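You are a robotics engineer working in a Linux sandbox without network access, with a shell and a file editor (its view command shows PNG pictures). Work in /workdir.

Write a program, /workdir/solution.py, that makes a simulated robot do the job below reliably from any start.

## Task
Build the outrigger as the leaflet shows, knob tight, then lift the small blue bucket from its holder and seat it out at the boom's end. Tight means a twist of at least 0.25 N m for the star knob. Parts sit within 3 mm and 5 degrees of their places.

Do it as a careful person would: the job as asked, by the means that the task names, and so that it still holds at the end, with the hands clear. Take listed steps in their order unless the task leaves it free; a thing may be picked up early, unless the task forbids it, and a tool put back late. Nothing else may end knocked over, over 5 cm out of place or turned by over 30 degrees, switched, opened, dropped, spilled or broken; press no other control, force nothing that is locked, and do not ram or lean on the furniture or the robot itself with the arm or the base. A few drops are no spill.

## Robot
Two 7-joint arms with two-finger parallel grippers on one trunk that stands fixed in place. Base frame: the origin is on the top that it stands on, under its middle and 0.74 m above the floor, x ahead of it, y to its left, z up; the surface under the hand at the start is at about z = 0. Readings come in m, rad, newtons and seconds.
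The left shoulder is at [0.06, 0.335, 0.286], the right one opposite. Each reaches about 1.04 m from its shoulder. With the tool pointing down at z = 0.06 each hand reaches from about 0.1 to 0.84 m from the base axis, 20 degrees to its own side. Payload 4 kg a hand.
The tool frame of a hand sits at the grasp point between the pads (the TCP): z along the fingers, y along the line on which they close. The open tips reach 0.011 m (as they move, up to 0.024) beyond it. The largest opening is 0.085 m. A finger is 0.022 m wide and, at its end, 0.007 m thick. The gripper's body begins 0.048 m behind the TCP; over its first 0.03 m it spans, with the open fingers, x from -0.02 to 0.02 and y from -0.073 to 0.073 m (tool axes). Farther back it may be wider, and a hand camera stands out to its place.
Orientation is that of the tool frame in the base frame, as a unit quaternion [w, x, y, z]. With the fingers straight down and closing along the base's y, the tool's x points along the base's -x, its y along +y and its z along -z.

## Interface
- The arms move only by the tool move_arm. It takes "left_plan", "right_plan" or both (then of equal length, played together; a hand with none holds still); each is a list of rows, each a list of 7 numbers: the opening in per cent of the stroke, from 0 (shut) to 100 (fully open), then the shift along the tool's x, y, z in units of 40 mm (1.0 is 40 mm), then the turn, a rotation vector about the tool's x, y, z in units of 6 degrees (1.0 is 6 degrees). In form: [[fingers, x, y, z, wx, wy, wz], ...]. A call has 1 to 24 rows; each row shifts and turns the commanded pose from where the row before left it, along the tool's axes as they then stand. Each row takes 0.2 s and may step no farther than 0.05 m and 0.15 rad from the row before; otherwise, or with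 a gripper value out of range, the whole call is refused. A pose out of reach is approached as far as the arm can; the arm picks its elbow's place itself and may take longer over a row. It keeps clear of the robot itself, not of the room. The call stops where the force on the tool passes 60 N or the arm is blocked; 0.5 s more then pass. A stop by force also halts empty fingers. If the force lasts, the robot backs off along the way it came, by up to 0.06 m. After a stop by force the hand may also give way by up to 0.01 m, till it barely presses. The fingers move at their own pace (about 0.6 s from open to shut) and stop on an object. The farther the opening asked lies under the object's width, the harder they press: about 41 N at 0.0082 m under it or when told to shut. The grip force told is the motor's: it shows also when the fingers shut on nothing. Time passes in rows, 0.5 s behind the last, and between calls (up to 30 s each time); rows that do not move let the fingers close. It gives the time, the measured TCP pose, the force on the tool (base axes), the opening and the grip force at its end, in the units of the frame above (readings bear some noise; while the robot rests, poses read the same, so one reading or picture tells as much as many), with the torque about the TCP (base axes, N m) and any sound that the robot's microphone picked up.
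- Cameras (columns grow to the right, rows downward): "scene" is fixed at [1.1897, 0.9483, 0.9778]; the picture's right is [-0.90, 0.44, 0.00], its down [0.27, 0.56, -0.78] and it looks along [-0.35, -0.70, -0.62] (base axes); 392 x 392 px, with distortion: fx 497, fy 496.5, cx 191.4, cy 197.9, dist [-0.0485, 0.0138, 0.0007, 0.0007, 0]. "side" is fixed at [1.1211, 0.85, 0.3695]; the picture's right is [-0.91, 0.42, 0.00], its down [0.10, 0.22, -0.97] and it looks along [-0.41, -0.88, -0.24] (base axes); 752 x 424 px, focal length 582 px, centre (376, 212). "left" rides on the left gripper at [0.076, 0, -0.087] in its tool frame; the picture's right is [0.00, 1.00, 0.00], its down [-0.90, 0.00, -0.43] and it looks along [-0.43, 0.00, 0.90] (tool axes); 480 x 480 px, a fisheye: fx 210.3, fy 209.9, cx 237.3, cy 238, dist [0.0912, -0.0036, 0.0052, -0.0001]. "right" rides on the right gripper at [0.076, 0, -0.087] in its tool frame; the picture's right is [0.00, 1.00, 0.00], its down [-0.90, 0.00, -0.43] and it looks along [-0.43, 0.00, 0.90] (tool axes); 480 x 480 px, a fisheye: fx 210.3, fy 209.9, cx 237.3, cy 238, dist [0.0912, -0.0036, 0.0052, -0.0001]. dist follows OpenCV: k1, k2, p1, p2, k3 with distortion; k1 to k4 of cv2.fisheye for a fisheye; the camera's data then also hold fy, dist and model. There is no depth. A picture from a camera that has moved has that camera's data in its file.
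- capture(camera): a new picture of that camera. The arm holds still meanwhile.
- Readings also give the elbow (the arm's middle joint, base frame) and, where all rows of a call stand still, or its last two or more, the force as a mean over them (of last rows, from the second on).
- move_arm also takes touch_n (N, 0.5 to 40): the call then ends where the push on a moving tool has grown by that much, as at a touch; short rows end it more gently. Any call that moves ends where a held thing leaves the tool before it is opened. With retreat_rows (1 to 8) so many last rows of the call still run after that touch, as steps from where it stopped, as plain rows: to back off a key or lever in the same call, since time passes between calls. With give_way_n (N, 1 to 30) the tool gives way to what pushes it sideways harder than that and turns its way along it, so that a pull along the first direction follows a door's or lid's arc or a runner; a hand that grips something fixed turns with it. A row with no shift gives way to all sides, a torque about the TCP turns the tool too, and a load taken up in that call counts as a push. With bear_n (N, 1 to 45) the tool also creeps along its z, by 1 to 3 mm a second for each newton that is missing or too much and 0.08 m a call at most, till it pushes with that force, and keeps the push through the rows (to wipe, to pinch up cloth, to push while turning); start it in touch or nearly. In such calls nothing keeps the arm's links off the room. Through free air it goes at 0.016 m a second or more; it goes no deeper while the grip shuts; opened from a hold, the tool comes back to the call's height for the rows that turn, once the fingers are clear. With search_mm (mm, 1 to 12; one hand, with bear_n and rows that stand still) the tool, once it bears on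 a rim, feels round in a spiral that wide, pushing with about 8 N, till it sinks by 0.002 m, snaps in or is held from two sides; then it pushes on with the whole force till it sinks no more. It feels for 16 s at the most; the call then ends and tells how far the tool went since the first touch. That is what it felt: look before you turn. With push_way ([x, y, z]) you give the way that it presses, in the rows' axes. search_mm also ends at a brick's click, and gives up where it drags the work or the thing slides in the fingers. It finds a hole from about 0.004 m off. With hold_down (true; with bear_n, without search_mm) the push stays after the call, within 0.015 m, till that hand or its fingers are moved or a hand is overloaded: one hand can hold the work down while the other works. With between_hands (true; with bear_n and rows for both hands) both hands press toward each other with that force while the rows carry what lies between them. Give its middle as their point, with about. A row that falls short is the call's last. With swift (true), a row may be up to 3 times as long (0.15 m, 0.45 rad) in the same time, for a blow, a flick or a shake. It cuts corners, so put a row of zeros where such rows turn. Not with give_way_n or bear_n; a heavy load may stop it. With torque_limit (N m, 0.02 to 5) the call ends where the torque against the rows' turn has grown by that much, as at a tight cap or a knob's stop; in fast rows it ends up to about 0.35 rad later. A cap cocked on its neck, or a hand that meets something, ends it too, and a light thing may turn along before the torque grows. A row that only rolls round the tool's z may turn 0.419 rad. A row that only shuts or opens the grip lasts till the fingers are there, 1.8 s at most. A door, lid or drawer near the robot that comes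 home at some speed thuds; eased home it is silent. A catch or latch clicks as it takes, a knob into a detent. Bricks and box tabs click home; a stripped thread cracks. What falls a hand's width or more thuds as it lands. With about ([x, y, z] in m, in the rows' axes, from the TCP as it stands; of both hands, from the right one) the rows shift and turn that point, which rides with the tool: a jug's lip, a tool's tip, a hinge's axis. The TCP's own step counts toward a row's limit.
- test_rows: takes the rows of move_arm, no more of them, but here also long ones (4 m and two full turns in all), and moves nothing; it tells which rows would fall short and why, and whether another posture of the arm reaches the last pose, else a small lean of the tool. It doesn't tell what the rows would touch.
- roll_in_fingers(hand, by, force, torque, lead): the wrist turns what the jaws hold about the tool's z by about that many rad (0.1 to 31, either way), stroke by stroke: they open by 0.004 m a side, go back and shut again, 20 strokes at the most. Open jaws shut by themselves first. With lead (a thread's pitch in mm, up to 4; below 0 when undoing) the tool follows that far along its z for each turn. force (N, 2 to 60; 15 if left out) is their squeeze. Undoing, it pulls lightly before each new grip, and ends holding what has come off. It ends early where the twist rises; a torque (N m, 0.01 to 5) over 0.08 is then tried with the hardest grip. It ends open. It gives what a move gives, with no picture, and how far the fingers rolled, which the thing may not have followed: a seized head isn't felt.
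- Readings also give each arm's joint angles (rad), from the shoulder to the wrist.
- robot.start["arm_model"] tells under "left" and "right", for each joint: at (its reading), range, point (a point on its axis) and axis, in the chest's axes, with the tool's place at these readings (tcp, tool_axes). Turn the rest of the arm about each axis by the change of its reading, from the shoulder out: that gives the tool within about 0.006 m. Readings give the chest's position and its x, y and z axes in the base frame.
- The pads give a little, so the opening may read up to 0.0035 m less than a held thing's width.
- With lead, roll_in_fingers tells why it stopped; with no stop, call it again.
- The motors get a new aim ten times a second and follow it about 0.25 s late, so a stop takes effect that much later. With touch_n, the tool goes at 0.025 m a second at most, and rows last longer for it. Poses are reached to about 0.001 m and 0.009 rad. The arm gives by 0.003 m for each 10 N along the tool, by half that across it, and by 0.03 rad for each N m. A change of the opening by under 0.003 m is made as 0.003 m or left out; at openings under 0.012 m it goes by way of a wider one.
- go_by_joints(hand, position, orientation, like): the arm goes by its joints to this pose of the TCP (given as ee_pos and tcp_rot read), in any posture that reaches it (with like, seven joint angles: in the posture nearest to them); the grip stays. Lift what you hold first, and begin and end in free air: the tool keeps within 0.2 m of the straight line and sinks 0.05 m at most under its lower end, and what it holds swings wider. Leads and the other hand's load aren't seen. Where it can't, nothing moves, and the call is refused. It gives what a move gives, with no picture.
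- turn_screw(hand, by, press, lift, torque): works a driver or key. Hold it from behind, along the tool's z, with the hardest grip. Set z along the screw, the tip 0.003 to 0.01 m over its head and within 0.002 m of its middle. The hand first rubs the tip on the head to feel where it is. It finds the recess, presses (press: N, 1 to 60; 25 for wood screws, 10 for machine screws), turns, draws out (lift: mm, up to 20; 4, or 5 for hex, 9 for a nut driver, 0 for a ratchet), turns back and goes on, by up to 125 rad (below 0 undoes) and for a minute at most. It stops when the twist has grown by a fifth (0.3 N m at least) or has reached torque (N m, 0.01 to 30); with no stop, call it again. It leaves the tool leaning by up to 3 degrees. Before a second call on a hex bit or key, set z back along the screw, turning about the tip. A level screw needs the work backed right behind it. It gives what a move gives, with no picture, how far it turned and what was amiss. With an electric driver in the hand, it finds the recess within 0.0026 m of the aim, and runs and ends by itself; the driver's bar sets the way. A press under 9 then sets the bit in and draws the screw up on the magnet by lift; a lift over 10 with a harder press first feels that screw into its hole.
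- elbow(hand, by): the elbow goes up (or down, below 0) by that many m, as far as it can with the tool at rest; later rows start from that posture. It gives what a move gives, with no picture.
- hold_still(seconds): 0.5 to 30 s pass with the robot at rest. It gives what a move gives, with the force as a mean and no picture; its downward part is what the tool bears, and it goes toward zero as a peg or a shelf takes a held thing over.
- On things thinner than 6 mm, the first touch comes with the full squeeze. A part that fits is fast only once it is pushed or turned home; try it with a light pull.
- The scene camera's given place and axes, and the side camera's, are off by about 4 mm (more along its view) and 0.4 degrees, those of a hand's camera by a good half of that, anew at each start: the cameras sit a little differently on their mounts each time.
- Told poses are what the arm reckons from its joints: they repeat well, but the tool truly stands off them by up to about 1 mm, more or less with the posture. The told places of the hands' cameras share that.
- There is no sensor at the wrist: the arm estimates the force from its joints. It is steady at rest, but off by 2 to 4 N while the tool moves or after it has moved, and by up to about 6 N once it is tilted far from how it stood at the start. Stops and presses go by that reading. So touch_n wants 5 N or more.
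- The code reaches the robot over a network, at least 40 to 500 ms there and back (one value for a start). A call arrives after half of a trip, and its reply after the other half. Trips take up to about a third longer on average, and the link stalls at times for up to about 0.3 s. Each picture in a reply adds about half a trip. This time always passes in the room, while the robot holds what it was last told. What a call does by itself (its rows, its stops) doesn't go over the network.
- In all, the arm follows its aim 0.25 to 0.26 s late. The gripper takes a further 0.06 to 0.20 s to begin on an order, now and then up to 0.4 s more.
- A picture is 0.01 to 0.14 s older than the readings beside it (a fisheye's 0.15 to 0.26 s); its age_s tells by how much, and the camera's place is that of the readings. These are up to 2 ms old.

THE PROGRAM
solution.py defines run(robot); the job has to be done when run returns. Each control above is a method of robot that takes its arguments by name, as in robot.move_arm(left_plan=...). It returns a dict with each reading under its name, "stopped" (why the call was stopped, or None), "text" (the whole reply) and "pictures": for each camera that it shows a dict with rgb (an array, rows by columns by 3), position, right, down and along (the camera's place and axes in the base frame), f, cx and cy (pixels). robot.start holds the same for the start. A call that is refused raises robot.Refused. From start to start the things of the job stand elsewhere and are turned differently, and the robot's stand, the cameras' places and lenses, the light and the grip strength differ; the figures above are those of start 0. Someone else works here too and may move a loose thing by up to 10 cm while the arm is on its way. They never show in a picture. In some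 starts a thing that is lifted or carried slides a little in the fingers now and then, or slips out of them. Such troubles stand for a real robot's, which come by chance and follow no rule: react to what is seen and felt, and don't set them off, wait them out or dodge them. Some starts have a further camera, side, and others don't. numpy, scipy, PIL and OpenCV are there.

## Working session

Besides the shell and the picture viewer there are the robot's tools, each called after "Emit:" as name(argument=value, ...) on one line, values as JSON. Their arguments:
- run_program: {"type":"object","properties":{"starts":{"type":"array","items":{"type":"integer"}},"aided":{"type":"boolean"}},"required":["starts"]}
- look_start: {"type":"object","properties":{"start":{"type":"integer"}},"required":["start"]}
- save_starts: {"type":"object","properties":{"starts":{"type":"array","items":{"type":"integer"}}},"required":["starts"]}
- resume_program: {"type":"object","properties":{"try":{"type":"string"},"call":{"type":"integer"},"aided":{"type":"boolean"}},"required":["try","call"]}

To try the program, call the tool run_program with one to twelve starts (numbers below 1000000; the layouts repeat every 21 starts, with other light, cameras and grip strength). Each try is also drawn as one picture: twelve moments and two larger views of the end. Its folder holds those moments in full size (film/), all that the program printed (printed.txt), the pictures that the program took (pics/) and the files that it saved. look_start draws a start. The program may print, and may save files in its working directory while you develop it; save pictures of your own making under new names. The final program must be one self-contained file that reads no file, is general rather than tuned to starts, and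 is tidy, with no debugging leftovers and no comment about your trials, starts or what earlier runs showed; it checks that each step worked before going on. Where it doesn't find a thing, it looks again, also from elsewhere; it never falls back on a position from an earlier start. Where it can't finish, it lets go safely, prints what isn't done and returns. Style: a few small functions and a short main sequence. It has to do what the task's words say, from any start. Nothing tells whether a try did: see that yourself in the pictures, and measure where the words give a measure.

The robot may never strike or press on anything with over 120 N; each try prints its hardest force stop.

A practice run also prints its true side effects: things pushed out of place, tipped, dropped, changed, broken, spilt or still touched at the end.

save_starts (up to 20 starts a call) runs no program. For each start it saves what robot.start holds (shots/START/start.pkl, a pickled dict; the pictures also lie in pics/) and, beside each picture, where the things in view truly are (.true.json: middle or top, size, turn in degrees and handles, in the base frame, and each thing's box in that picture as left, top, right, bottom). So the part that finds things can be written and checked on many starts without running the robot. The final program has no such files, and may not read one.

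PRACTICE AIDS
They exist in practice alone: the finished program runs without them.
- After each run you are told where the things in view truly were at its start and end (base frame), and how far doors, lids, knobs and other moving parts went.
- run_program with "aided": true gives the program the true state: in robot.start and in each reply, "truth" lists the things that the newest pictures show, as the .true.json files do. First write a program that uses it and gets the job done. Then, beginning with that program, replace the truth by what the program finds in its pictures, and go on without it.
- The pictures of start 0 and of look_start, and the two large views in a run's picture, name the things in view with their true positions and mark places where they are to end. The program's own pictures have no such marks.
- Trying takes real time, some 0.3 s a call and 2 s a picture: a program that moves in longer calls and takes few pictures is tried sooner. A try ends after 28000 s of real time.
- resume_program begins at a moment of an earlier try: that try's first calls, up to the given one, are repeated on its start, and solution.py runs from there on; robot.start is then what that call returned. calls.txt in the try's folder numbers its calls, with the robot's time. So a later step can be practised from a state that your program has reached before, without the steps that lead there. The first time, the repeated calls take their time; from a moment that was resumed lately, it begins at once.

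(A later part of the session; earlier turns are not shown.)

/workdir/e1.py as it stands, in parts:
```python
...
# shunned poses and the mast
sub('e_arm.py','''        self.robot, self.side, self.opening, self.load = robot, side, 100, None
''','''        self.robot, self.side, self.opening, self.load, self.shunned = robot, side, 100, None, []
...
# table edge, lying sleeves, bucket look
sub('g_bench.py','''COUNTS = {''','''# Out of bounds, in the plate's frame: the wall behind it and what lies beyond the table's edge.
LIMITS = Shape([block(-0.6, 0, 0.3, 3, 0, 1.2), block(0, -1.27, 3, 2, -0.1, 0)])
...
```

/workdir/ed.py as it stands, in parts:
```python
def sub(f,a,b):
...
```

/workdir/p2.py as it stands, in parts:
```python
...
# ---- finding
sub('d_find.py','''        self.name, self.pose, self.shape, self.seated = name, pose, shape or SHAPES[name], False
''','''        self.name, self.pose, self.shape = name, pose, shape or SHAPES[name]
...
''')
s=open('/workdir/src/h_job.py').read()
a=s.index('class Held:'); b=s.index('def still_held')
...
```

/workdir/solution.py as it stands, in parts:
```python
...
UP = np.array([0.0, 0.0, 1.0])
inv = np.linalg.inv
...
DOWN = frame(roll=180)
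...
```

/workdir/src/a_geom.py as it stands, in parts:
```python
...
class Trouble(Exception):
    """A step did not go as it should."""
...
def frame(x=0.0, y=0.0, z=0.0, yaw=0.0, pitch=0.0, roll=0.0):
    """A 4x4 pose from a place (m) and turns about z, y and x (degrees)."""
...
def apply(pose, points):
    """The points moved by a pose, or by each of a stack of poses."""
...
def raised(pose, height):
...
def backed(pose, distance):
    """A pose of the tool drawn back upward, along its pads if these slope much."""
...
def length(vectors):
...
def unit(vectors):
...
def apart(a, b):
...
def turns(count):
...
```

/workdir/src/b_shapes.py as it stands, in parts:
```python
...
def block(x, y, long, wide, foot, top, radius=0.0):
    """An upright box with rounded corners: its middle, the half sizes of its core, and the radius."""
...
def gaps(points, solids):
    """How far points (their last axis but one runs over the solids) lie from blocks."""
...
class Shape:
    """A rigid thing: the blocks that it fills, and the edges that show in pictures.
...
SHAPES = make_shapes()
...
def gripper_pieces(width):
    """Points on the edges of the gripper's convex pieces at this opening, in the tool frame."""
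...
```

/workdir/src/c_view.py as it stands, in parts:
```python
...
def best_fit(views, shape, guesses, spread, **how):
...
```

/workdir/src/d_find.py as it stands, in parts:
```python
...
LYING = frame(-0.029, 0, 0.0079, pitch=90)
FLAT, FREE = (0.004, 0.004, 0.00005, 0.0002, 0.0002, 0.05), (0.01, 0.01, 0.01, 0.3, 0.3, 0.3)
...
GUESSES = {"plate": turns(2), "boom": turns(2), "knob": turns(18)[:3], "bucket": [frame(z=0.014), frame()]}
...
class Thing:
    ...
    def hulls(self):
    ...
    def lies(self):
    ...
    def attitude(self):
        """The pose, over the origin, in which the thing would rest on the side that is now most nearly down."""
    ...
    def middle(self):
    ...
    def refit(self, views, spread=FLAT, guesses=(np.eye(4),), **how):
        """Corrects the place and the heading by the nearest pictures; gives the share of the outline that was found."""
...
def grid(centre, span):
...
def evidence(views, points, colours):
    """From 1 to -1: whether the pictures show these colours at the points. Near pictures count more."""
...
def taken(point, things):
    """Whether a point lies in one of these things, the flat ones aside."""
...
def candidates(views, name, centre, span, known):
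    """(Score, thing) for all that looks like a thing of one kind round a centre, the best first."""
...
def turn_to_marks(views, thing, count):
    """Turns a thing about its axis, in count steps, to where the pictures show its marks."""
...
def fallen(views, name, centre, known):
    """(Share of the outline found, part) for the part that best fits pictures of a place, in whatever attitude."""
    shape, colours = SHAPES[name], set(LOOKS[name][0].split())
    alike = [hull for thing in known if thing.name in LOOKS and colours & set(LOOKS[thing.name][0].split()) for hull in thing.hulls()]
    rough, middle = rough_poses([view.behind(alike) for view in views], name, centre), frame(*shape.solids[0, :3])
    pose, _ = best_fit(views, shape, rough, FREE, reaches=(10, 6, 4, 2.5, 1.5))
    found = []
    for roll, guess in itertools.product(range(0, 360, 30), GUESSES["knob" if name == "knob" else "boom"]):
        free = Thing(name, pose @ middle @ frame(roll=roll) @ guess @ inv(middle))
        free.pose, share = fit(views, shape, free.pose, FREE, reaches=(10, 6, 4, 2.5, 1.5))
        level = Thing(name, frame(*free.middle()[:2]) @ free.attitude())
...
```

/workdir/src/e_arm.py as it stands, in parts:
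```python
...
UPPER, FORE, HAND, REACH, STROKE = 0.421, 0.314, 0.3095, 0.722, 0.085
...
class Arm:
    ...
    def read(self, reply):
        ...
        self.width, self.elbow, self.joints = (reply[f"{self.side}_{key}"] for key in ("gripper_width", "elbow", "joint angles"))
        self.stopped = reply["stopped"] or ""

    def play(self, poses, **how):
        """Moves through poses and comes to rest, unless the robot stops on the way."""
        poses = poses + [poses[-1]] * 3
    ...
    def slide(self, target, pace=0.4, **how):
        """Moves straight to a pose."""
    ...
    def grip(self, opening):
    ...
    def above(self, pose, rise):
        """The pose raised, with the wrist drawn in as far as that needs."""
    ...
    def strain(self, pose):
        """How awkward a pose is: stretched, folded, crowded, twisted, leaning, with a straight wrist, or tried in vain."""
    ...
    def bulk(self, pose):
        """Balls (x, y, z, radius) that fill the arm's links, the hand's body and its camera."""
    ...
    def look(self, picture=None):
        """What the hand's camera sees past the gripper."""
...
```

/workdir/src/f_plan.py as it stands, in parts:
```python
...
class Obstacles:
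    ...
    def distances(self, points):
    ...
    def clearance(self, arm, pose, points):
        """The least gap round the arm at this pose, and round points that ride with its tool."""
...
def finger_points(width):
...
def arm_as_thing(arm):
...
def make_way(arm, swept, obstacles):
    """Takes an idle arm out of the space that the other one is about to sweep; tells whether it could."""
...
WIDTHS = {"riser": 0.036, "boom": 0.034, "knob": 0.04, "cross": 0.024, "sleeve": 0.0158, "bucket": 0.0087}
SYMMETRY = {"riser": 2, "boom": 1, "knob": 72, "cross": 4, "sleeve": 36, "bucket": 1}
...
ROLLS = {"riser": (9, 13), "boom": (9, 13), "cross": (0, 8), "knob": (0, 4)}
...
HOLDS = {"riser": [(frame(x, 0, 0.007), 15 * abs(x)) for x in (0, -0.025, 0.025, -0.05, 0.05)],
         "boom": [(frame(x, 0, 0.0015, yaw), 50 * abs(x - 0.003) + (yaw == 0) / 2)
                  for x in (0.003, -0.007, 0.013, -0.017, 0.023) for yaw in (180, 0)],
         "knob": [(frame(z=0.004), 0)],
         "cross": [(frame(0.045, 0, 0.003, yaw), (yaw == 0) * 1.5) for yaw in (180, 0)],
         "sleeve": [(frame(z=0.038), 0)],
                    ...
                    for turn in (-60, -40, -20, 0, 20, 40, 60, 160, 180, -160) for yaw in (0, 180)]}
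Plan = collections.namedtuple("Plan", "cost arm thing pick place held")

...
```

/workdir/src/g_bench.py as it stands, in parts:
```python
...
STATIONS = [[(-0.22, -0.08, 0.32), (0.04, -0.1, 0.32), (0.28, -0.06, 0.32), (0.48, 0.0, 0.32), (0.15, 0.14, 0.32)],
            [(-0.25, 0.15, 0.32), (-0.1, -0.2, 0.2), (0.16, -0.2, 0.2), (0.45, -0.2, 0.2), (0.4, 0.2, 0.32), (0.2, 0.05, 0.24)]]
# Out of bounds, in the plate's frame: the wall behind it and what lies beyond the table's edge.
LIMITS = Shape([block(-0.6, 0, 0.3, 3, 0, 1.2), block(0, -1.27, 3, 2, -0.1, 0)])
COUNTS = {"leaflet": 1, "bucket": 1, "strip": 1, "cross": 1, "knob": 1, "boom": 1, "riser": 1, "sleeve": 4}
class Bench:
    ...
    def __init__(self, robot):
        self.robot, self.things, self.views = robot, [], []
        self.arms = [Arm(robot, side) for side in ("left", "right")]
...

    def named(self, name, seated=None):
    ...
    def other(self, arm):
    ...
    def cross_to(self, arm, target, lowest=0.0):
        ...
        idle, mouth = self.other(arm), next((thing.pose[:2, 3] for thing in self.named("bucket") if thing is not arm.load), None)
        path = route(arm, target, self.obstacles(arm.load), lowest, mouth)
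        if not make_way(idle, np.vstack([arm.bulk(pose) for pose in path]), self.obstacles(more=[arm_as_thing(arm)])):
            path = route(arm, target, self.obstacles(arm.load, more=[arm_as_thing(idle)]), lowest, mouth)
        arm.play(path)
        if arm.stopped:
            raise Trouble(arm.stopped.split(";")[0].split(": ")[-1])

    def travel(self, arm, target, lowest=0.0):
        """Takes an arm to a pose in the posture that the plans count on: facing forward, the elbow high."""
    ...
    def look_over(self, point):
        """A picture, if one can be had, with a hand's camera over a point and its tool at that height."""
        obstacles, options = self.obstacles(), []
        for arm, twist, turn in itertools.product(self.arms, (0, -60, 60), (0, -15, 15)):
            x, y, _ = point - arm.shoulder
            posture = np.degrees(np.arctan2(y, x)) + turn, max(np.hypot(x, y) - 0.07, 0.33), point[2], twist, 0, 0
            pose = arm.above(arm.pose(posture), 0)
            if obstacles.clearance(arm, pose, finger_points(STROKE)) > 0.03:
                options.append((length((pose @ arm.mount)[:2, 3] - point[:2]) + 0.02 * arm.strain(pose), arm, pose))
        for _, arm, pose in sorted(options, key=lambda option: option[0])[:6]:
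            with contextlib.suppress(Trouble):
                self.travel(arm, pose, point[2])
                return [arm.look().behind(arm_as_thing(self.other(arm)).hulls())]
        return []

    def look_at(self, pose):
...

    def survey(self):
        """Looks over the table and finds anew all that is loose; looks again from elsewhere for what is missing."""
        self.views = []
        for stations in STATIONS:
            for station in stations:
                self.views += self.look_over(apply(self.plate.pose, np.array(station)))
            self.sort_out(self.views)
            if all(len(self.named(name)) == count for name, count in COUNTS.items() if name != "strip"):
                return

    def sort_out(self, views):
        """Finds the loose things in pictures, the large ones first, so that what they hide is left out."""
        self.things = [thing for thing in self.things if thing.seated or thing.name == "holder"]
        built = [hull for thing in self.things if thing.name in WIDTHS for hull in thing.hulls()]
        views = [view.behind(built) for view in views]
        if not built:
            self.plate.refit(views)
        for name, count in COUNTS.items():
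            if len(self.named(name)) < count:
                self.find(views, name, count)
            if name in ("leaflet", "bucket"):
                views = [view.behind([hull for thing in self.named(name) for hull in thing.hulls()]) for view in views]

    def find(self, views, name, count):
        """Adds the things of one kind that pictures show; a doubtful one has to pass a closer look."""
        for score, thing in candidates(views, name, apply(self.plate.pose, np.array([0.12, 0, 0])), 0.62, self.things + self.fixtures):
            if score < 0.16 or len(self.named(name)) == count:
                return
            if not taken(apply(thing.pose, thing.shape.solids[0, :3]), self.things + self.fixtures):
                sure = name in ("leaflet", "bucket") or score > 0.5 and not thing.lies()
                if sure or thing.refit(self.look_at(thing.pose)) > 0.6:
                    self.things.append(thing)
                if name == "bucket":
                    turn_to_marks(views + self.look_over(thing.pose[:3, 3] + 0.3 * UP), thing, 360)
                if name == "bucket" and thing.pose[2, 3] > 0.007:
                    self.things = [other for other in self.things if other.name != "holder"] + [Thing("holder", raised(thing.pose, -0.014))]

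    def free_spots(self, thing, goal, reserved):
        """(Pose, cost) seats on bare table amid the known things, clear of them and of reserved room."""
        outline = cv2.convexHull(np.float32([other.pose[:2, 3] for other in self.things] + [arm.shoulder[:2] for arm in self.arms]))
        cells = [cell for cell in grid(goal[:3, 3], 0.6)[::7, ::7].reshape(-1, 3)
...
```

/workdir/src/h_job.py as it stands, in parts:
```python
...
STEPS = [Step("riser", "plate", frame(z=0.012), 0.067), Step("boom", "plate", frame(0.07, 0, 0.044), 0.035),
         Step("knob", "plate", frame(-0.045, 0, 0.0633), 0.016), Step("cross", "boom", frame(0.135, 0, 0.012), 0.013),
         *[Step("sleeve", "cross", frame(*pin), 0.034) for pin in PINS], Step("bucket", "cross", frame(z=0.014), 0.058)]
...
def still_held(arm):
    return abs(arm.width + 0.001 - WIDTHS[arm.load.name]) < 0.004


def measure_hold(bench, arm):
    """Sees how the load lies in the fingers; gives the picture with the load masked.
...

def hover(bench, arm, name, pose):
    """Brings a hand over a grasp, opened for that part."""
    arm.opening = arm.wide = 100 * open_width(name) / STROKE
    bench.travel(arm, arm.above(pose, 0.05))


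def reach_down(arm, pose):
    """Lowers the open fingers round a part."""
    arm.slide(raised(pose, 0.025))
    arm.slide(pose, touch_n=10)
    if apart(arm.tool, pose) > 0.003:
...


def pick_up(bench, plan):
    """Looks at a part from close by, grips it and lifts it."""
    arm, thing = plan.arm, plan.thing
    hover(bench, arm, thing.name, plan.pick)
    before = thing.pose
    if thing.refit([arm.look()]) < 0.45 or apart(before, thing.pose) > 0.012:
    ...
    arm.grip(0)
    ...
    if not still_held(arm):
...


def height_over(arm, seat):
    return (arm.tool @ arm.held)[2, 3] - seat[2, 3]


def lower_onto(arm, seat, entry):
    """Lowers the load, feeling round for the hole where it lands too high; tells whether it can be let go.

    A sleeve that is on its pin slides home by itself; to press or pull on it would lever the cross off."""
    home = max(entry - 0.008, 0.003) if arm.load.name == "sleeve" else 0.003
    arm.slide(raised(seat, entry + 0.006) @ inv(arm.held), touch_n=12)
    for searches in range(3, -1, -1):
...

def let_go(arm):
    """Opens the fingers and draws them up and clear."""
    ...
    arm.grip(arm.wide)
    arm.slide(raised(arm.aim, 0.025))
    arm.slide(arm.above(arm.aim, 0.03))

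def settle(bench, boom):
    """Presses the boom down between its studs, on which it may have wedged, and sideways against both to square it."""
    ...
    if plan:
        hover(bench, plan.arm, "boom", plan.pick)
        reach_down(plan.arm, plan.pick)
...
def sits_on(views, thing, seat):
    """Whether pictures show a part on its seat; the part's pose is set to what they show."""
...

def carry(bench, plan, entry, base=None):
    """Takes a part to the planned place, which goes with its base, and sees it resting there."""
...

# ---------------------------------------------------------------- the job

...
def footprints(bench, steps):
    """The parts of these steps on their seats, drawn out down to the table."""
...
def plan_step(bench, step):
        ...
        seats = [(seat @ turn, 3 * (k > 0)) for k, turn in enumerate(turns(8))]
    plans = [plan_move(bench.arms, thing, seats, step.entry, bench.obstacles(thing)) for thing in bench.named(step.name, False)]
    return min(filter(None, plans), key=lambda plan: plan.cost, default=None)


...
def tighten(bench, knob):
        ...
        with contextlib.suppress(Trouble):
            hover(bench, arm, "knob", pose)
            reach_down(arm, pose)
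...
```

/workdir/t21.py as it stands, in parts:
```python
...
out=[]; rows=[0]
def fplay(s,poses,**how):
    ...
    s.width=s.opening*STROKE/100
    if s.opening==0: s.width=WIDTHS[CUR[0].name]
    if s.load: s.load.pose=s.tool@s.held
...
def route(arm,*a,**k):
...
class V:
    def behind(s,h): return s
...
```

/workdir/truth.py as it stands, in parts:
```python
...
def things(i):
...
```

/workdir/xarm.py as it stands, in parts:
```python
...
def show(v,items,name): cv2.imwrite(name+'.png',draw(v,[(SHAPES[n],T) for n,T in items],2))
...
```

```bash
cd /workdir && cat > p3.py <<'E'
from ed import sub
sub('d_find.py','''    pose, _ = best_fit(views, shape, rough, FREE, reaches=(10, 6, 4, 2.5, 1.5))
    found = []
    for roll, guess in itertools.product(range(0, 360, 30), GUESSES["knob" if name == "knob" else "boom"]):
        free = Thing(name, pose @ middle @ frame(roll=roll) @ guess @ inv(middle))
''','''    spins, found = GUESSES["knob"] if name == "knob" else turns(2), []
    pose, _ = best_fit(views, shape, [pose @ spin for pose in rough for spin in spins], FREE, reaches=(10, 6, 4, 2.5, 1.5))
    for roll, spin in itertools.product(range(0, 360, 30), spins):
        free = Thing(name, pose @ middle @ frame(roll=roll) @ spin @ inv(middle))
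''')
# ---- arm
sub('e_arm.py','''        self.stopped = reply["stopped"] or ""
''','''        self.stopped = reply["stopped"] or ""
        if self.load:
            self.load.pose = self.tool @ self.held
''')
# ---- planning
s=open('/workdir/src/f_plan.py').read()
a=s.index('Plan = collections.namedtuple')
s=s[:a]+'''# Where a fallen part can be pinched (the jaws close along y), and the width of a flat one that lies on its side.
PINCHES = {"riser": [frame(x, 0, 0.016) for x in (0, -0.025, 0.025, -0.05, 0.05)],
           "boom": [frame(x, 0, 0.006) for x in (0.003, -0.007, 0.013, -0.017, 0.023, -0.032, 0.038)],
           "knob": [turn @ frame(z=0.01) for turn in turns(24)[:12]],
           "cross": [turn @ frame(0.045, 0, 0.007) for turn in turns(4)],
           "sleeve": [turn @ frame(z=0.043) for turn in turns(24)[:12]],
           "bucket": [turn @ frame(0, 0.073, 0.118, roll=-8.5) for turn in turns(24)]}
ON_SIDE = {"riser": 0.032, "boom": 0.012}
# Where the hands may meet to pass a part.
MEETINGS = [frame(x, y, z, yaw) for x in (0.3, 0.42, 0.54) for y in (-0.3, -0.15, 0, 0.15, 0.3) for z in (0.18, 0.28, 0.38)
            for yaw in range(-150, -29, 20)]
Plan = collections.namedtuple("Plan", "cost arm thing pick place held then", defaults=[None])


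def on_side(thing):
    return thing.name in ON_SIDE and abs(thing.pose[2, 1]) > abs(thing.pose[2, 2])


def width_of(thing):
    return (ON_SIDE if on_side(thing) else WIDTHS)[thing.name]


def open_width(thing):
    return width_of(thing) + (0.034 if thing.name == "bucket" else 0.018)


def grasp_at(hold, width, lean=0, roll=0):
    """The tool's pose when its lowest finger tip is level with a hold, leaning away from its camera."""
    pose = frame(roll=roll) @ frame(pitch=-lean) @ DOWN @ frame(z=-0.015)
    return hold @ raised(pose, -apply(pose, finger_points(width))[:, 2].min())


def pinches(thing, leans):
    """The ways to take a fallen part by a pair of its sides, with the hand clear of the rest of it."""
    places = [pinch @ frame(roll=90 * on_side(thing)) for pinch in PINCHES[thing.name]]
    least, ups = min(abs((thing.pose @ place)[2, 1]) for place in places), [(thing.pose @ place)[2, :3] for place in places]
    for (place, up), side, lean, depth in itertools.product(zip(places, ups), turns(2), leans, (0.009, 0.0045, -0.003)):
        grasp = grasp_at(place @ frame(pitch=np.degrees(np.arctan2(up[0], up[2]))) @ side @ frame(z=-depth), width_of(thing), lean)
        free = abs(grasp[:3, 2] @ place[:3, 0]) < 0.8 or thing.name in ("knob", "sleeve")
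        if abs(up[1]) < least + 0.3 and free and (depth > 0 or thing.name == "riser") and (grasp[2, 2] < 0 or thing.name != "bucket"):
            yield grasp, 20 * abs(place[0, 3]) * (thing.name in ON_SIDE) + 60 * (0.009 - depth)


def grasps(thing, fine):
    """The ways to hold a part, in coarse or fine steps: the tool's pose in the part's frame, and a cost."""
    width, leans = WIDTHS[thing.name], range(-25, 66, 5) if fine else (0, 10, 20, 30, 40, 50, -15)
    if thing.tumbled:
        return list(pinches(thing, leans))
    if thing.lies():
        return [(inv(LYING) @ grasp_at(frame(x, 0, 0.0012, 180), width, lean, roll), 40 * (0.014 - x) + abs(roll) / 12)
                for x in (0.014, 0, -0.014) for lean in (leans if fine else (0, 15, 35, 45, 55)) for roll in (0, -12, 12)]
    most = ROLLS.get(thing.name, (0, 0))[fine]
    return [(grasp_at(hold, width, lean, roll), cost + abs(roll) / 2.5 + abs(lean) / 40)
            for hold, cost in HOLDS[thing.name] for lean in leans for roll in {0, *range(-most, most + 1, 2)}]


def lift_for(thing):
    """How far a part has to go straight up to be free of what it stands on."""
    return 0.06 if thing.pose[2, 3] > 0.009 else 0.02


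def in_reach(arm, poses, rise):
    """Of (pose, cost) options those that an arm reaches, as (cost, pose), the cheapest first."""
    costs = [(cost + max(arm.strain(pose), arm.strain(raised(pose, rise))), pose) for pose, cost in poses]
    return sorted((option for option in costs if option[0] < np.inf), key=lambda option: option[0])


def best_pose(arm, options, rise, points, obstacles):
    """Of (cost, pose) options, cheapest first, the best one where the hand has room to come and go."""
    best = np.inf, None
    for cost, pose in options:
        if (cost < best[0] and apply(pose, points)[:, 2].min() > 0.001 and (arm.bulk(pose) @ (0, 0, 1, -1)).min() > 0
                and obstacles.clearance(arm, pose, points) > 0.0005):
            room = min(obstacles.clearance(arm, backed(pose, z), points) for z in (0.008, 0.03, rise))
            if room > 0.003:
                best = min(best, (cost + 120 * max(0.016 - room, 0), pose), key=lambda option: option[0])
    return best


def plan_move(arms, thing, seats, entry, obstacles, fine=False):
    """The arm and the grasp that best take a part to one of its (pose, cost) seats, or None."""
    aspects = [np.eye(4), inv(LYING) @ frame(yaw=180) @ LYING] if thing.lies() else turns(1 if thing.tumbled else SYMMETRY[thing.name])
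    lift, points, best, least = lift_for(thing), finger_points(open_width(thing)), None, np.inf
    options = [(in_reach(arm, [(thing.pose @ aspect @ grasp, cost) for aspect in aspects], lift), arm, grasp)
               for grasp, cost in grasps(thing, fine) for arm in arms]
    for picks, arm, grasp in sorted((option for option in options if option[0]), key=lambda option: option[0][0][0]):
        if picks[0][0] > least - 0.4:
            break
        pick_cost, pick = best_pose(arm, picks, max(lift, 0.05), points, obstacles)
        places = in_reach(arm, [(seat @ grasp, pick_cost + cost) for seat, cost in seats if pick_cost < least], entry)
        cost, place = best_pose(arm, [option for option in places if option[0] < least], entry + 0.03, points, obstacles)
        if cost < least:
            best, least = Plan(cost, arm, thing, pick, place, inv(grasp) if thing.lies() else inv(pick) @ thing.pose), cost
    return best if best or fine else plan_move(arms, thing, seats, entry, obstacles, True)


# ---------------------------------------------------------------- turning a part over

def hands_apart(give, take):
    """Whether two hands can have hold of one part at once, and each open and draw back."""
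    pieces = [np.vstack(pair) for pair in zip(gripper_pieces(width_of(give.thing)), gripper_pieces(open_width(give.thing)))]
    solids = np.array([[*(piece.max(0) + piece.min(0)) / 2, *np.ptp(piece, axis=0) / 2, 0] for piece in pieces])
    points = np.vstack([finger_points(width_of(take.thing)), finger_points(open_width(take.thing))])
    return all(gaps(apply(frame(z=a) @ give.held @ inv(take.held) @ frame(z=-b), points)[:, None], solids).min() > 0.004
               for a, b in ((0, 0), (0.012, 0), (0, 0.012)))


def meeting(give, take, obstacles):
    """The best pose in the air for a part between two hands that lean alike, or None."""
    left, right = (inv(plan.held)[:3] for plan in sorted((give, take), key=lambda plan: plan.arm.side))
    across, up, axes = unit(left[:, 2] - right[:, 2]), -unit(left[:, 2] + right[:, 2]), np.eye(4)
    axes[:3] = np.c_[across, np.cross(up, across), up, (left + right)[:, 3] / 2]

    def tools(pose):
        return [(plan.arm, pose @ inv(plan.held) @ frame(z=-back)) for plan in (give, take) for back in (0, 0.11)]

    options = [(sum(arm.strain(tool) for arm, tool in tools(place @ inv(axes))) + 4 * place[2, 3], place @ inv(axes)) for place in MEETINGS]
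    for cost, pose in sorted(options, key=lambda option: option[0]):
        skin = apply(pose, give.thing.shape.skin)
        if (cost < 14 and skin[:, 2].min() > 0.11 and obstacles.distances(skin).min() > 0.04
                and all(obstacles.clearance(arm, tool, finger_points(STROKE)) > 0.03 for arm, tool in tools(pose))):
            return pose
    return None


def plan_handover(arms, thing, seats, obstacles):
    """A plan for one hand to hold a fallen part up, and then for the other to stand it on a seat; or None."""
    def feasible(part, poses, rise):
        points = finger_points(open_width(part))
        for arm, (grasp, extra) in itertools.product(arms, grasps(part, False)):
            if part.tumbled or abs(grasp[2, 1]) < 0.01:
                cost, pose = best_pose(arm, in_reach(arm, [(pose @ grasp, cost) for pose, cost in poses], rise), 0.05, points, obstacles)
                if cost < np.inf:
                    yield Plan(cost + extra / 2, arm, part, pose, pose, inv(grasp))

    gives = list(feasible(thing, [(thing.pose, 0)], lift_for(thing)))
    takes = [take._replace(held=take.held @ turn) for take in feasible(Thing(thing.name, np.eye(4)), seats, 0.01)
             for turn in turns(min(SYMMETRY[thing.name], 12))]
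    pairs = [(give.cost + take.cost + 5 * (1 - give.held[2, :3] @ take.held[2, :3]), give, take) for give in gives for take in takes
             if give.arm is not take.arm and -0.6 < give.held[2, :3] @ take.held[2, :3] < 0.5]
    ordered = (pair for pair in sorted(pairs, key=lambda pair: pair[0]) if hands_apart(*pair[1:]))
    for _, give, take in itertools.islice(ordered, 60):
        pose = meeting(give, take, obstacles)
        if pose is not None:
            return give._replace(place=pose @ inv(give.held), then=take._replace(pick=pose @ inv(take.held)))
    return None
'''
open('/workdir/src/f_plan.py','w').write(s)
# ---- bench
sub('g_bench.py','''# Out of bounds, in the plate's frame: the wall behind it and what lies beyond the table's edge.
LIMITS = Shape([block(-0.6, 0, 0.3, 3, 0, 1.2), block(0, -1.27, 3, 2, -0.1, 0)])''','''# Out of bounds, in the plate's frame: the wall behind it, what lies beyond the table's edge, and all that is far off.
LIMITS = Shape([block(-0.6, 0, 0.3, 3, 0, 1.2), block(0, -1.27, 3, 2, -0.1, 0), block(0, 1.5, 3, 2, -0.1, 0)])''')
sub('g_bench.py','''        path = route(arm, target, self.obstacles(arm.load), lowest, mouth)
        if not make_way(idle, np.vstack([arm.bulk(pose) for pose in path]), self.obstacles(more=[arm_as_thing(arm)])):
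''','''        path = route(arm, target, self.obstacles(arm.load), lowest, mouth)
        load = apply(arm.held, arm.load.shape.skin[::4]) if arm.load else np.zeros((0, 3))
        swept = np.vstack([np.vstack([arm.bulk(pose), np.insert(apply(pose, load), 3, 0, axis=1)]) for pose in path])
        if idle.load or not make_way(idle, swept, self.obstacles(more=[arm_as_thing(arm)])):
''')
sub('g_bench.py','''        for arm, twist, turn in itertools.product(self.arms, (0, -60, 60), (0, -15, 15)):
            x, y, _ = point - arm.shoulder
            posture = np.degrees(np.arctan2(y, x)) + turn, max(np.hypot(x, y) - 0.07, 0.33), point[2], twist, 0, 0
            pose = arm.above(arm.pose(posture), 0)
            if obstacles.clearance(arm, pose, finger_points(STROKE)) > 0.03:
                options.append((length((pose @ arm.mount)[:2, 3] - point[:2]) + 0.02 * arm.strain(pose), arm, pose))
        for _, arm, pose in sorted(options, key=lambda option: option[0])[:6]:
            with contextlib.suppress(Trouble):
                self.travel(arm, pose, point[2])
''','''        for arm, twist, turn, z in itertools.product(self.arms, (0, -60, 60), (0, -15, 15), {point[2], max(point[2], 0.32)}):
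            x, y, _ = point - arm.shoulder
            pose = arm.above(arm.pose((np.degrees(np.arctan2(y, x)) + turn, max(np.hypot(x, y) - 0.07, 0.33), z, twist, 0, 0)), 0)
            cost = length((pose @ arm.mount)[:2, 3] - point[:2]) + 0.02 * arm.strain(pose) + (z - point[2]) / 2
            if cost < np.inf and obstacles.clearance(arm, pose, finger_points(STROKE)) > 0.03:
                options.append((cost, arm, pose))
        for _, arm, pose in sorted(options, key=lambda option: option[0])[:6]:
            with contextlib.suppress(Trouble):
                self.travel(arm, pose, pose[2, 3])
''')
s=open('/workdir/src/g_bench.py').read()
a=s.index('    def survey(self):')
s=s[:a]+'''    def survey(self):
        """Looks over the table and finds anew all that is loose; looks again from elsewhere for what is missing."""
        self.views, self.earlier = [], list(self.things)
        for stations in STATIONS:
            for station in stations:
                self.views += self.look_over(apply(self.plate.pose, np.array(station)))
            self.sort_out(self.views)
            if all(len(self.named(name)) == count for name, count in COUNTS.items() if name != "strip"):
                return

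    def sort_out(self, views):
        """Finds the loose things in pictures, the large ones first, so that what they hide is left out."""
        self.things = [thing for thing in self.things if thing.seated or thing.name == "holder"]
        built = [hull for thing in self.things if thing.name in WIDTHS for hull in thing.hulls()]
        views = [view.behind(built) for view in views]
        if not built:
            self.plate.refit(views)
        for name, count in COUNTS.items():
            if len(self.named(name)) < count:
                self.find(views, name, count)
            for lost in self.earlier:
                if lost.name == name and name in WIDTHS and len(self.named(name)) < count and not self.stayed(lost, self.things):
                    self.things += self.inspect(name, lost.middle(), self.views)
            if name != "strip":
                views = [view.behind([hull for thing in self.named(name, False) for hull in thing.hulls()]) for view in views]

    @staticmethod
    def stayed(thing, others):
        return any(other.name == thing.name and not other.tumbled and apart(other.pose, thing.pose) < 0.006 for other in others)

    def find(self, views, name, count):
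        """Adds the things of one kind that pictures show. A doubtful one has to pass a closer look.

        A part that has moved may have turned over, which does not show from above."""
        for score, thing in candidates(views, name, apply(self.plate.pose, np.array([0.12, 0, 0])), 0.62, self.things + self.fixtures):
            if score < 0.16 or len(self.named(name)) == count:
                return
            if taken(thing.middle(), self.things + self.fixtures):
                continue
            if name in WIDTHS and name != "sleeve" and len(self.earlier) > 1 and not self.stayed(thing, self.earlier):
                self.things += self.inspect(name, thing.middle(), self.views)
            elif name in ("leaflet", "bucket") or score > 0.5 and not thing.lies() or thing.refit(self.look_at(thing.pose)) > 0.6:
                self.things.append(thing)
                if name == "bucket":
                    turn_to_marks(views + self.look_over(thing.pose[:3, 3] + 0.3 * UP), thing, 360)
                if name == "bucket" and thing.pose[2, 3] > 0.007:
                    self.things = [other for other in self.things if other.name != "holder"] + [Thing("holder", raised(thing.pose, -0.014))]

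    def inspect(self, name, centre, views=()):
        """Looks from three sides at a place, or at what pictures show near it; gives the part there, if any, as a list."""
        known = self.things + [thing for thing in self.earlier if not self.named(thing.name) and thing.name != name]
        if views:
            share, thing = fallen(sorted(views, key=lambda view: length(view.pose[:3, 3] - centre))[:3], name, centre, known)
            if share < 0.4:
                return []
            centre = thing.middle()
        height = max(0.13 + SHAPES[name].radius / 2, centre[2] + 0.12) + 0.1 * (name == "bucket")
        close = [view for turn in turns(3) for view in self.look_over(centre * (1, 1, 0) + apply(turn, np.array([0.11, 0, height])))]
        share, thing = fallen(close, name, centre, known) if len(close) > 1 else (0, None)
        if share > 0.55 and name == "bucket":
            turn_to_marks(close, thing, 360)
        return [thing] if share > 0.55 and not taken(thing.middle(), self.named(name)) else []

    def free_spots(self, thing, goal, reserved):
        """(Pose, cost) seats on bare table amid the known things, clear of them and of reserved room."""
        outline = cv2.convexHull(np.float32([other.pose[:2, 3] for other in self.things] + [arm.shoulder[:2] for arm in self.arms]))
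        cells = [cell for cell in grid(goal[:3, 3], 0.6)[::7, ::7].reshape(-1, 3)
                 if cv2.pointPolygonTest(outline, tuple(cell[:2]), True) > 0.01]
        obstacles, spots = self.obstacles(thing, more=reserved), []
        foot = np.unique((thing.shape.skin * (100, 100, 0)).round(), axis=0) / 100
        for cell in sorted(cells, key=lambda cell: length(cell - goal[:3, 3]) + length(cell - thing.pose[:3, 3]) / 2):
            for turn in turns(12):
                points = apply(frame(*cell) @ turn, foot)
                if obstacles.distances(points).min() > 0.04 and evidence(self.views, points, "table").min() > 0:
                    spots.append((frame(*cell) @ turn, len(spots) / 200))
            if len(spots) > 150:
                break
        return spots
'''
s=s.replace('''self.robot, self.things, self.views = robot, [], []''','''self.robot, self.things, self.earlier, self.views = robot, [], [], []''')
open('/workdir/src/g_bench.py','w').write(s)
# ---- job
sub('h_job.py','''    return abs(arm.width + 0.001 - WIDTHS[arm.load.name]) < 0.004
''','''    return abs(arm.width + 0.001 - arm.span) < 0.004
''')
sub('h_job.py','''def hover(bench, arm, name, pose):
    """Brings a hand over a grasp, opened for that part."""
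    arm.opening = arm.wide = 100 * open_width(name) / STROKE
    bench.travel(arm, arm.above(pose, 0.05))
''','''def hover(bench, arm, thing, pose):
    """Brings a hand over a grasp, opened for that part."""
    arm.span = width_of(thing)
    arm.opening = arm.wide = 100 * open_width(thing) / STROKE
    bench.travel(arm, arm.above(backed(pose, 0.05), 0))
''')
sub('h_job.py','''    arm.slide(raised(pose, 0.025))
''','''    arm.slide(backed(pose, 0.025))
''')
sub('h_job.py','''    hover(bench, arm, thing.name, plan.pick)
''','''    hover(bench, arm, thing, plan.pick)
''')
sub('h_job.py','''def height_over(arm, seat):''','''def hand_over(bench, give, take):
    """Holds a part up and has the other hand take it."""
    giver, taker = give.arm, take.arm
    bench.travel(giver, give.place)
    if not still_held(giver):
        raise Trouble(f"the {give.thing.name} is not in the fingers")
    hover(bench, taker, take.thing, backed(take.pick @ frame(z=-0.11), -0.05))
    taker.slide(take.pick @ frame(z=-0.03))
    taker.slide(take.pick, touch_n=8)
    if apart(taker.tool, take.pick) < 0.004:
        taker.grip(0)
    leaver = giver if still_held(taker) else taker
    if leaver is giver:
        taker.load, taker.held, taker.origin = give.thing, inv(taker.tool) @ giver.tool @ giver.held, take.place
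    leaver.load = None
    leaver.grip(leaver.wide)
    leaver.slide(leaver.aim @ frame(z=-0.11))
    if leaver is taker:
        raise Trouble(f"the {taker.side} hand could not take the {give.thing.name}")


def height_over(arm, seat):''')
sub('h_job.py','''def lower_onto(arm, seat, entry):
    """Lowers the load, feeling round for the hole where it lands too high; tells whether it can be let go.

    A sleeve that is on its pin slides home by itself; to press or pull on it would lever the cross off."""
    home = max(entry - 0.008, 0.003) if arm.load.name == "sleeve" else 0.003
''','''def lower_onto(arm, seat, entry, home):
    """Lowers the load to within home of its seat, feeling round for the hole at need; tells whether it can be let go."""
''')
sub('h_job.py','''    arm.slide(raised(arm.aim, 0.025))
    arm.slide(arm.above(arm.aim, 0.03))''','''    arm.slide(backed(arm.aim, 0.025))
    arm.slide(arm.above(arm.aim, 0.03))''')
sub('h_job.py','''hover(bench, plan.arm, "boom", plan.pick)''','''hover(bench, plan.arm, boom, plan.pick)''')
sub('h_job.py','''hover(bench, arm, "knob", pose)''','''hover(bench, arm, knob, pose)''')
s=open('/workdir/src/h_job.py').read()
a=s.index('def carry('); b=s.index('# ---------------------------------------------------------------- the job')
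s=s[:a]+'''def put_down(bench, plan, entry, base=None):
    """Takes the load to the planned place, which goes with its base or is on the table, and lets it go there.

    A sleeve that is on its pin slides home by itself; to press or pull on it would lever the cross off."""
    arm, thing, planned = plan.arm, plan.arm.load, plan.place @ plan.held
    home = 0.02 if not base else entry - 0.008 if thing.name == "sleeve" else 0.003
    bench.travel(arm, arm.above(planned @ inv(arm.held), entry + 0.025))
    for _ in range(3):
        view, seat, seen = measure_hold(bench, arm), planned, copy.copy(base)
        if base and seen.refit([view], (0.001, 0.001, *FLAT[2:5], 0.005)) > 0.45:
            seat = seen.pose @ inv(base.pose) @ planned
        if lower_onto(arm, seat, entry, home):
            let_go(arm)
            thing.pose = seat
            return
        arm.slide(raised(arm.aim, entry + 0.02 - height_over(arm, seat)))
    raise Trouble(f"the {thing.name} did not go onto its seat")


def carry(bench, plan, entry, base=None):
    """Takes a part to the planned place and sees it resting there."""
    thing, last = plan.thing, plan.then or plan
    plan.arm.shunned += [plan.pick, plan.place]
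    pick_up(bench, plan)
    measure_hold(bench, plan.arm)
    if plan.then:
        hand_over(bench, plan, plan.then)
    put_down(bench, last, entry, base)
    nearest = base and thing.name == "boom" and settle(bench, thing) or last.arm
    if thing.tumbled:
        bench.things.remove(thing)
        bench.things += bench.inspect(thing.name, thing.middle())
    elif not sits_on([nearest.look()], thing, thing.pose):
        raise Trouble(f"the {thing.name} is not on its seat")
    plan.arm.shunned.clear()


def set_aside(bench, thing, goal):
    """Puts a part on a free spot of the table, as near to a goal as may be, and upright if that can be done."""
    earlier = itertools.takewhile(lambda step: step.name != thing.name, STEPS)
    spots, obstacles = bench.free_spots(thing, goal, footprints(bench, earlier)), bench.obstacles(thing)
    plan = plan_move(bench.arms, thing, spots, 0.01, obstacles)
    if not plan and thing.tumbled:
        plan = plan_handover(bench.arms, thing, spots, obstacles)
    if not plan and thing.pose[2, 2] < 0.7:
        plan = plan_move(bench.arms, thing, [(spot @ thing.attitude(), cost) for spot, cost in spots], 0.01, obstacles)
    if plan:
        carry(bench, plan, 0.01)
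    return bool(plan)


'''+s[b:]
s=s.replace('''    plans = [plan_move(bench.arms, thing, seats, step.entry, bench.obstacles(thing)) for thing in bench.named(step.name, False)]
''','''    plans = [plan_move(bench.arms, thing, seats, step.entry, bench.obstacles(thing))
             for thing in bench.named(step.name, False) if not thing.tumbled]
''')
open('/workdir/src/h_job.py','w').write(s)
E
python3 p3.py && sed -i 's/if s.opening==0: s.width=WIDTHS\[CUR\[0\].name\]/if s.opening==0: s.width=s.span/' t21.py && bash all21.sh | cut -c1-260
```

```text
0 rise:r c0.8 | boom:r c1.8 t15 | settle:r c0.4 t0 r0 | knob:r c0.3 t10 | cros:l c0.0 | slee:l c0.0 | slee:l c0.3 t10 | slee:l c1.1 t20 | slee:r c1.4 t30 | buck:r c0.4 (6s, 1399 rows)
1 slee>TABLE:r c0.1 | rise:r c0.1 | boom:l c0.2 | settle:l c0.0 t0 r0 | knob:r c0.7 t20 | cros:r c0.0 | slee:l c0.0 | slee:l c0.0 | slee:l c0.0 | slee:r c1.8 t30 | buck:r c0.3 (8s, 1870 rows)
2 rise:l c0.0 | slee>TABLE:l c0.0 | boom:l c0.2 | settle:l c0.0 t0 r0 | knob>TABLE:l c4.5 t50 | knob:r c0.0 | cros:r c0.0 | slee:r c0.0 | slee:l c0.0 | slee:l c0.0 | slee:l c0.7 t15 | buck:r c0.3 (8s, 1843 rows)
3 rise:r c0.1 | boom>TABLE:r c5.9 t12 r7 | boom:r c0.5 | settle:r c0.4 t0 r0 | knob:r c0.6 t10 | slee>TABLE:l c0.0 | cros:l c0.0 | slee:l c0.0 | slee:l c0.0 | slee:l c0.3 t10 | slee:r c0.3 t10 | buck:r c0.4 (8s, 1660 rows)
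4 rise:r c0.1 | boom:r c1.0 t15 | settle:l c0.0 t0 r0 | knob:r c0.0 | cros:r c0.0 | slee:r c0.0 | slee:l c0.0 | slee:l c0.0 | slee:l c0.0 | buck:r c0.2 (7s, 1737 rows)
5 rise:l c0.1 | boom:r c0.7 | settle:l c0.1 t0 r0 | knob:r c0.5 t15 | cros:l c0.0 | slee:r c0.0 | slee:r c0.0 | slee:r c0.0 | slee:l c1.5 t30 | buck:l c1.3 t17 (7s, 1578 rows)
6 rise:r c0.4 t10 | boom>TABLE:r c4.9 r9 | boom:r c0.5 | settle:r c0.4 t0 r0 | knob:r c0.7 t20 | slee>TABLE:l c0.0 | cros:l c0.0 | slee:l c0.0 | slee:r c0.0 | slee:l c0.3 t10 | slee>TABLE:r c1.6 | slee:l c3.6 t20 | buck:r c0.4 (13s, 1952 rows)
7 rise:r c0.1 | slee>TABLE:l c0.0 | boom>TABLE:r c4.1 t16 r5 | boom:r c0.5 | settle:r c0.4 t0 r0 | knob:r c2.0 | slee>TABLE:r c0.0 | cros:l c0.0 | slee:l c0.0 | slee:r c0.0 | slee:r c0.3 t10 | slee:r c2.6 t10 | buck:r c0.4 (10s, 1864 rows)
8 slee>TABLE:r c0.2 | rise:r c0.1 | boom:r c0.4 | settle:r c0.2 t0 r0 | knob:r c0.0 | cros:r c0.0 | slee:r c0.0 | slee:r c0.0 | slee:r c0.4 t10 | slee:r c0.8 t20 | buck:r c0.4 (5s, 1520 rows)
9 slee>TABLE:r c0.0 | rise:l c0.0 | slee>TABLE:r c0.0 | boom:l c0.2 | settle:l c0.0 t0 r0 | knob:r c0.3 t10 | cros:r c0.0 | slee:l c0.0 | slee:l c0.0 | slee:r c0.0 | slee:l c0.0 | buck:r c0.2 (7s, 1985 rows)
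10 rise:l c1.1 | boom:r c1.2 t15 | settle:l c0.6 t0 r0 | knob:l c1.2 t20 | slee>TABLE:r c0.7 | cros:r c0.2 | slee:r c0.0 | slee:r c0.0 | slee:r c0.1 | slee:l c0.3 t10 | buck:r c2.8 (7s, 1716 rows)
11 rise:l c0.0 | slee>TABLE:l c0.0 | boom:l c0.2 | settle:l c0.0 t0 r0 | knob:r c1.3 t20 | cros:r c0.0 | slee:r c0.0 | slee:l c0.0 | slee:r c0.0 | slee:r c0.3 t10 | buck:r c0.2 (7s, 1782 rows)
12 rise:l c0.0 | cros>TABLE:r c0.0 | boom:r c0.5 | settle:l c0.0 t0 r0 | knob:r c0.3 t10 | cros:r c0.0 | slee:r c0.0 | slee:l c0.0 | slee:r c0.0 | slee:r c1.1 t20 | buck:r c0.2 (8s, 1858 rows)
13 rise:r c0.8 | boom>TABLE:r c6.0 t17 r9 | boom:r c0.5 | settle:r c0.4 t0 r0 | knob:r c0.0 | slee>TABLE:r c0.0 | cros:l c0.0 | slee:r c0.0 | slee:r c0.3 t10 | slee:l c0.0 | slee:r c0.6 t10 | buck:r c0.1 (8s, 1737 rows)
14 rise:l c0.0 | boom:l c1.5 t10 | settle:l c0.0 t0 r0 | knob:r c0.7 t20 | cros:r c0.0 | slee:l c0.0 | slee:l c0.0 | slee:r c0.3 | slee:r c0.3 t10 | buck:r c0.2 (7s, 1609 rows)
15 rise:l c0.2 | boom:r c0.8 | settle:l c0.8 t0 r0 | knob:l c0.0 | cros:r c0.9 t20 | slee:r c0.0 | slee:r c0.0 | slee:r c0.0 | slee:r c0.0 | buck:l c0.3 (7s, 1533 rows)
16 slee>TABLE:r c0.0 | rise:l c0.0 | cros>TABLE:r c0.0 | slee>TABLE:r c0.0 | boom:l c0.2 | settle:l c0.0 t0 r0 | knob:l c0.7 t20 | cros:r c0.0 | slee:r c0.0 | slee:l c0.0 | slee:l c0.0 | slee:l c0.0 | buck:r c0.3 (10s, 2118 rows)
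17 rise:r c0.1 | cros>TABLE:l c0.0 | boom>TABLE:r c4.1 t17 r7 | boom:r c0.5 | settle:r c0.4 t0 r0 | knob:r c0.3 t10 | cros:l c0.0 | slee:r c0.3 t10 | slee:l c0.3 t10 | slee:l c0.0 | slee:l c1.3 t30 | buck:r c0.4 (9s, 1770 rows)
18 slee>TABLE:r c0.1 | rise:r c0.2 | slee>TABLE:l c0.0 | boom>TABLE:r c6.4 t17 r9 | boom:r c0.5 | settle:r c0.4 t0 r0 | knob:r c0.3 t10 | cros:l c0.0 | slee:r c0.1 | slee:l c0.3 t10 | slee:l c0.0 | slee:r c0.7 t20 | buck:r c0.4 (9s, 1819 rows)
19 rise:l c0.0 | boom:l c0.2 | settle:l c0.0 t0 r0 | knob:r c0.3 t10 | cros:r c0.0 | slee:r c0.3 t10 | slee:l c0.5 t15 | slee:r c1.0 | slee:r c2.0 t30 | buck:r c0.3 (8s, 1639 rows)
20 rise:r c0.1 | boom>TABLE:r c7.1 t13 r9 | boom:r c0.7 | settle:r c0.4 t0 r0 | knob:r c0.3 t10 | slee>TABLE:l c0.0 | cros:l c0.0 | slee:l c0.3 t10 | slee:l c0.3 t10 | slee:l c0.0 | slee:l c0.6 | buck:r c0.4 (9s, 1676 rows)
```

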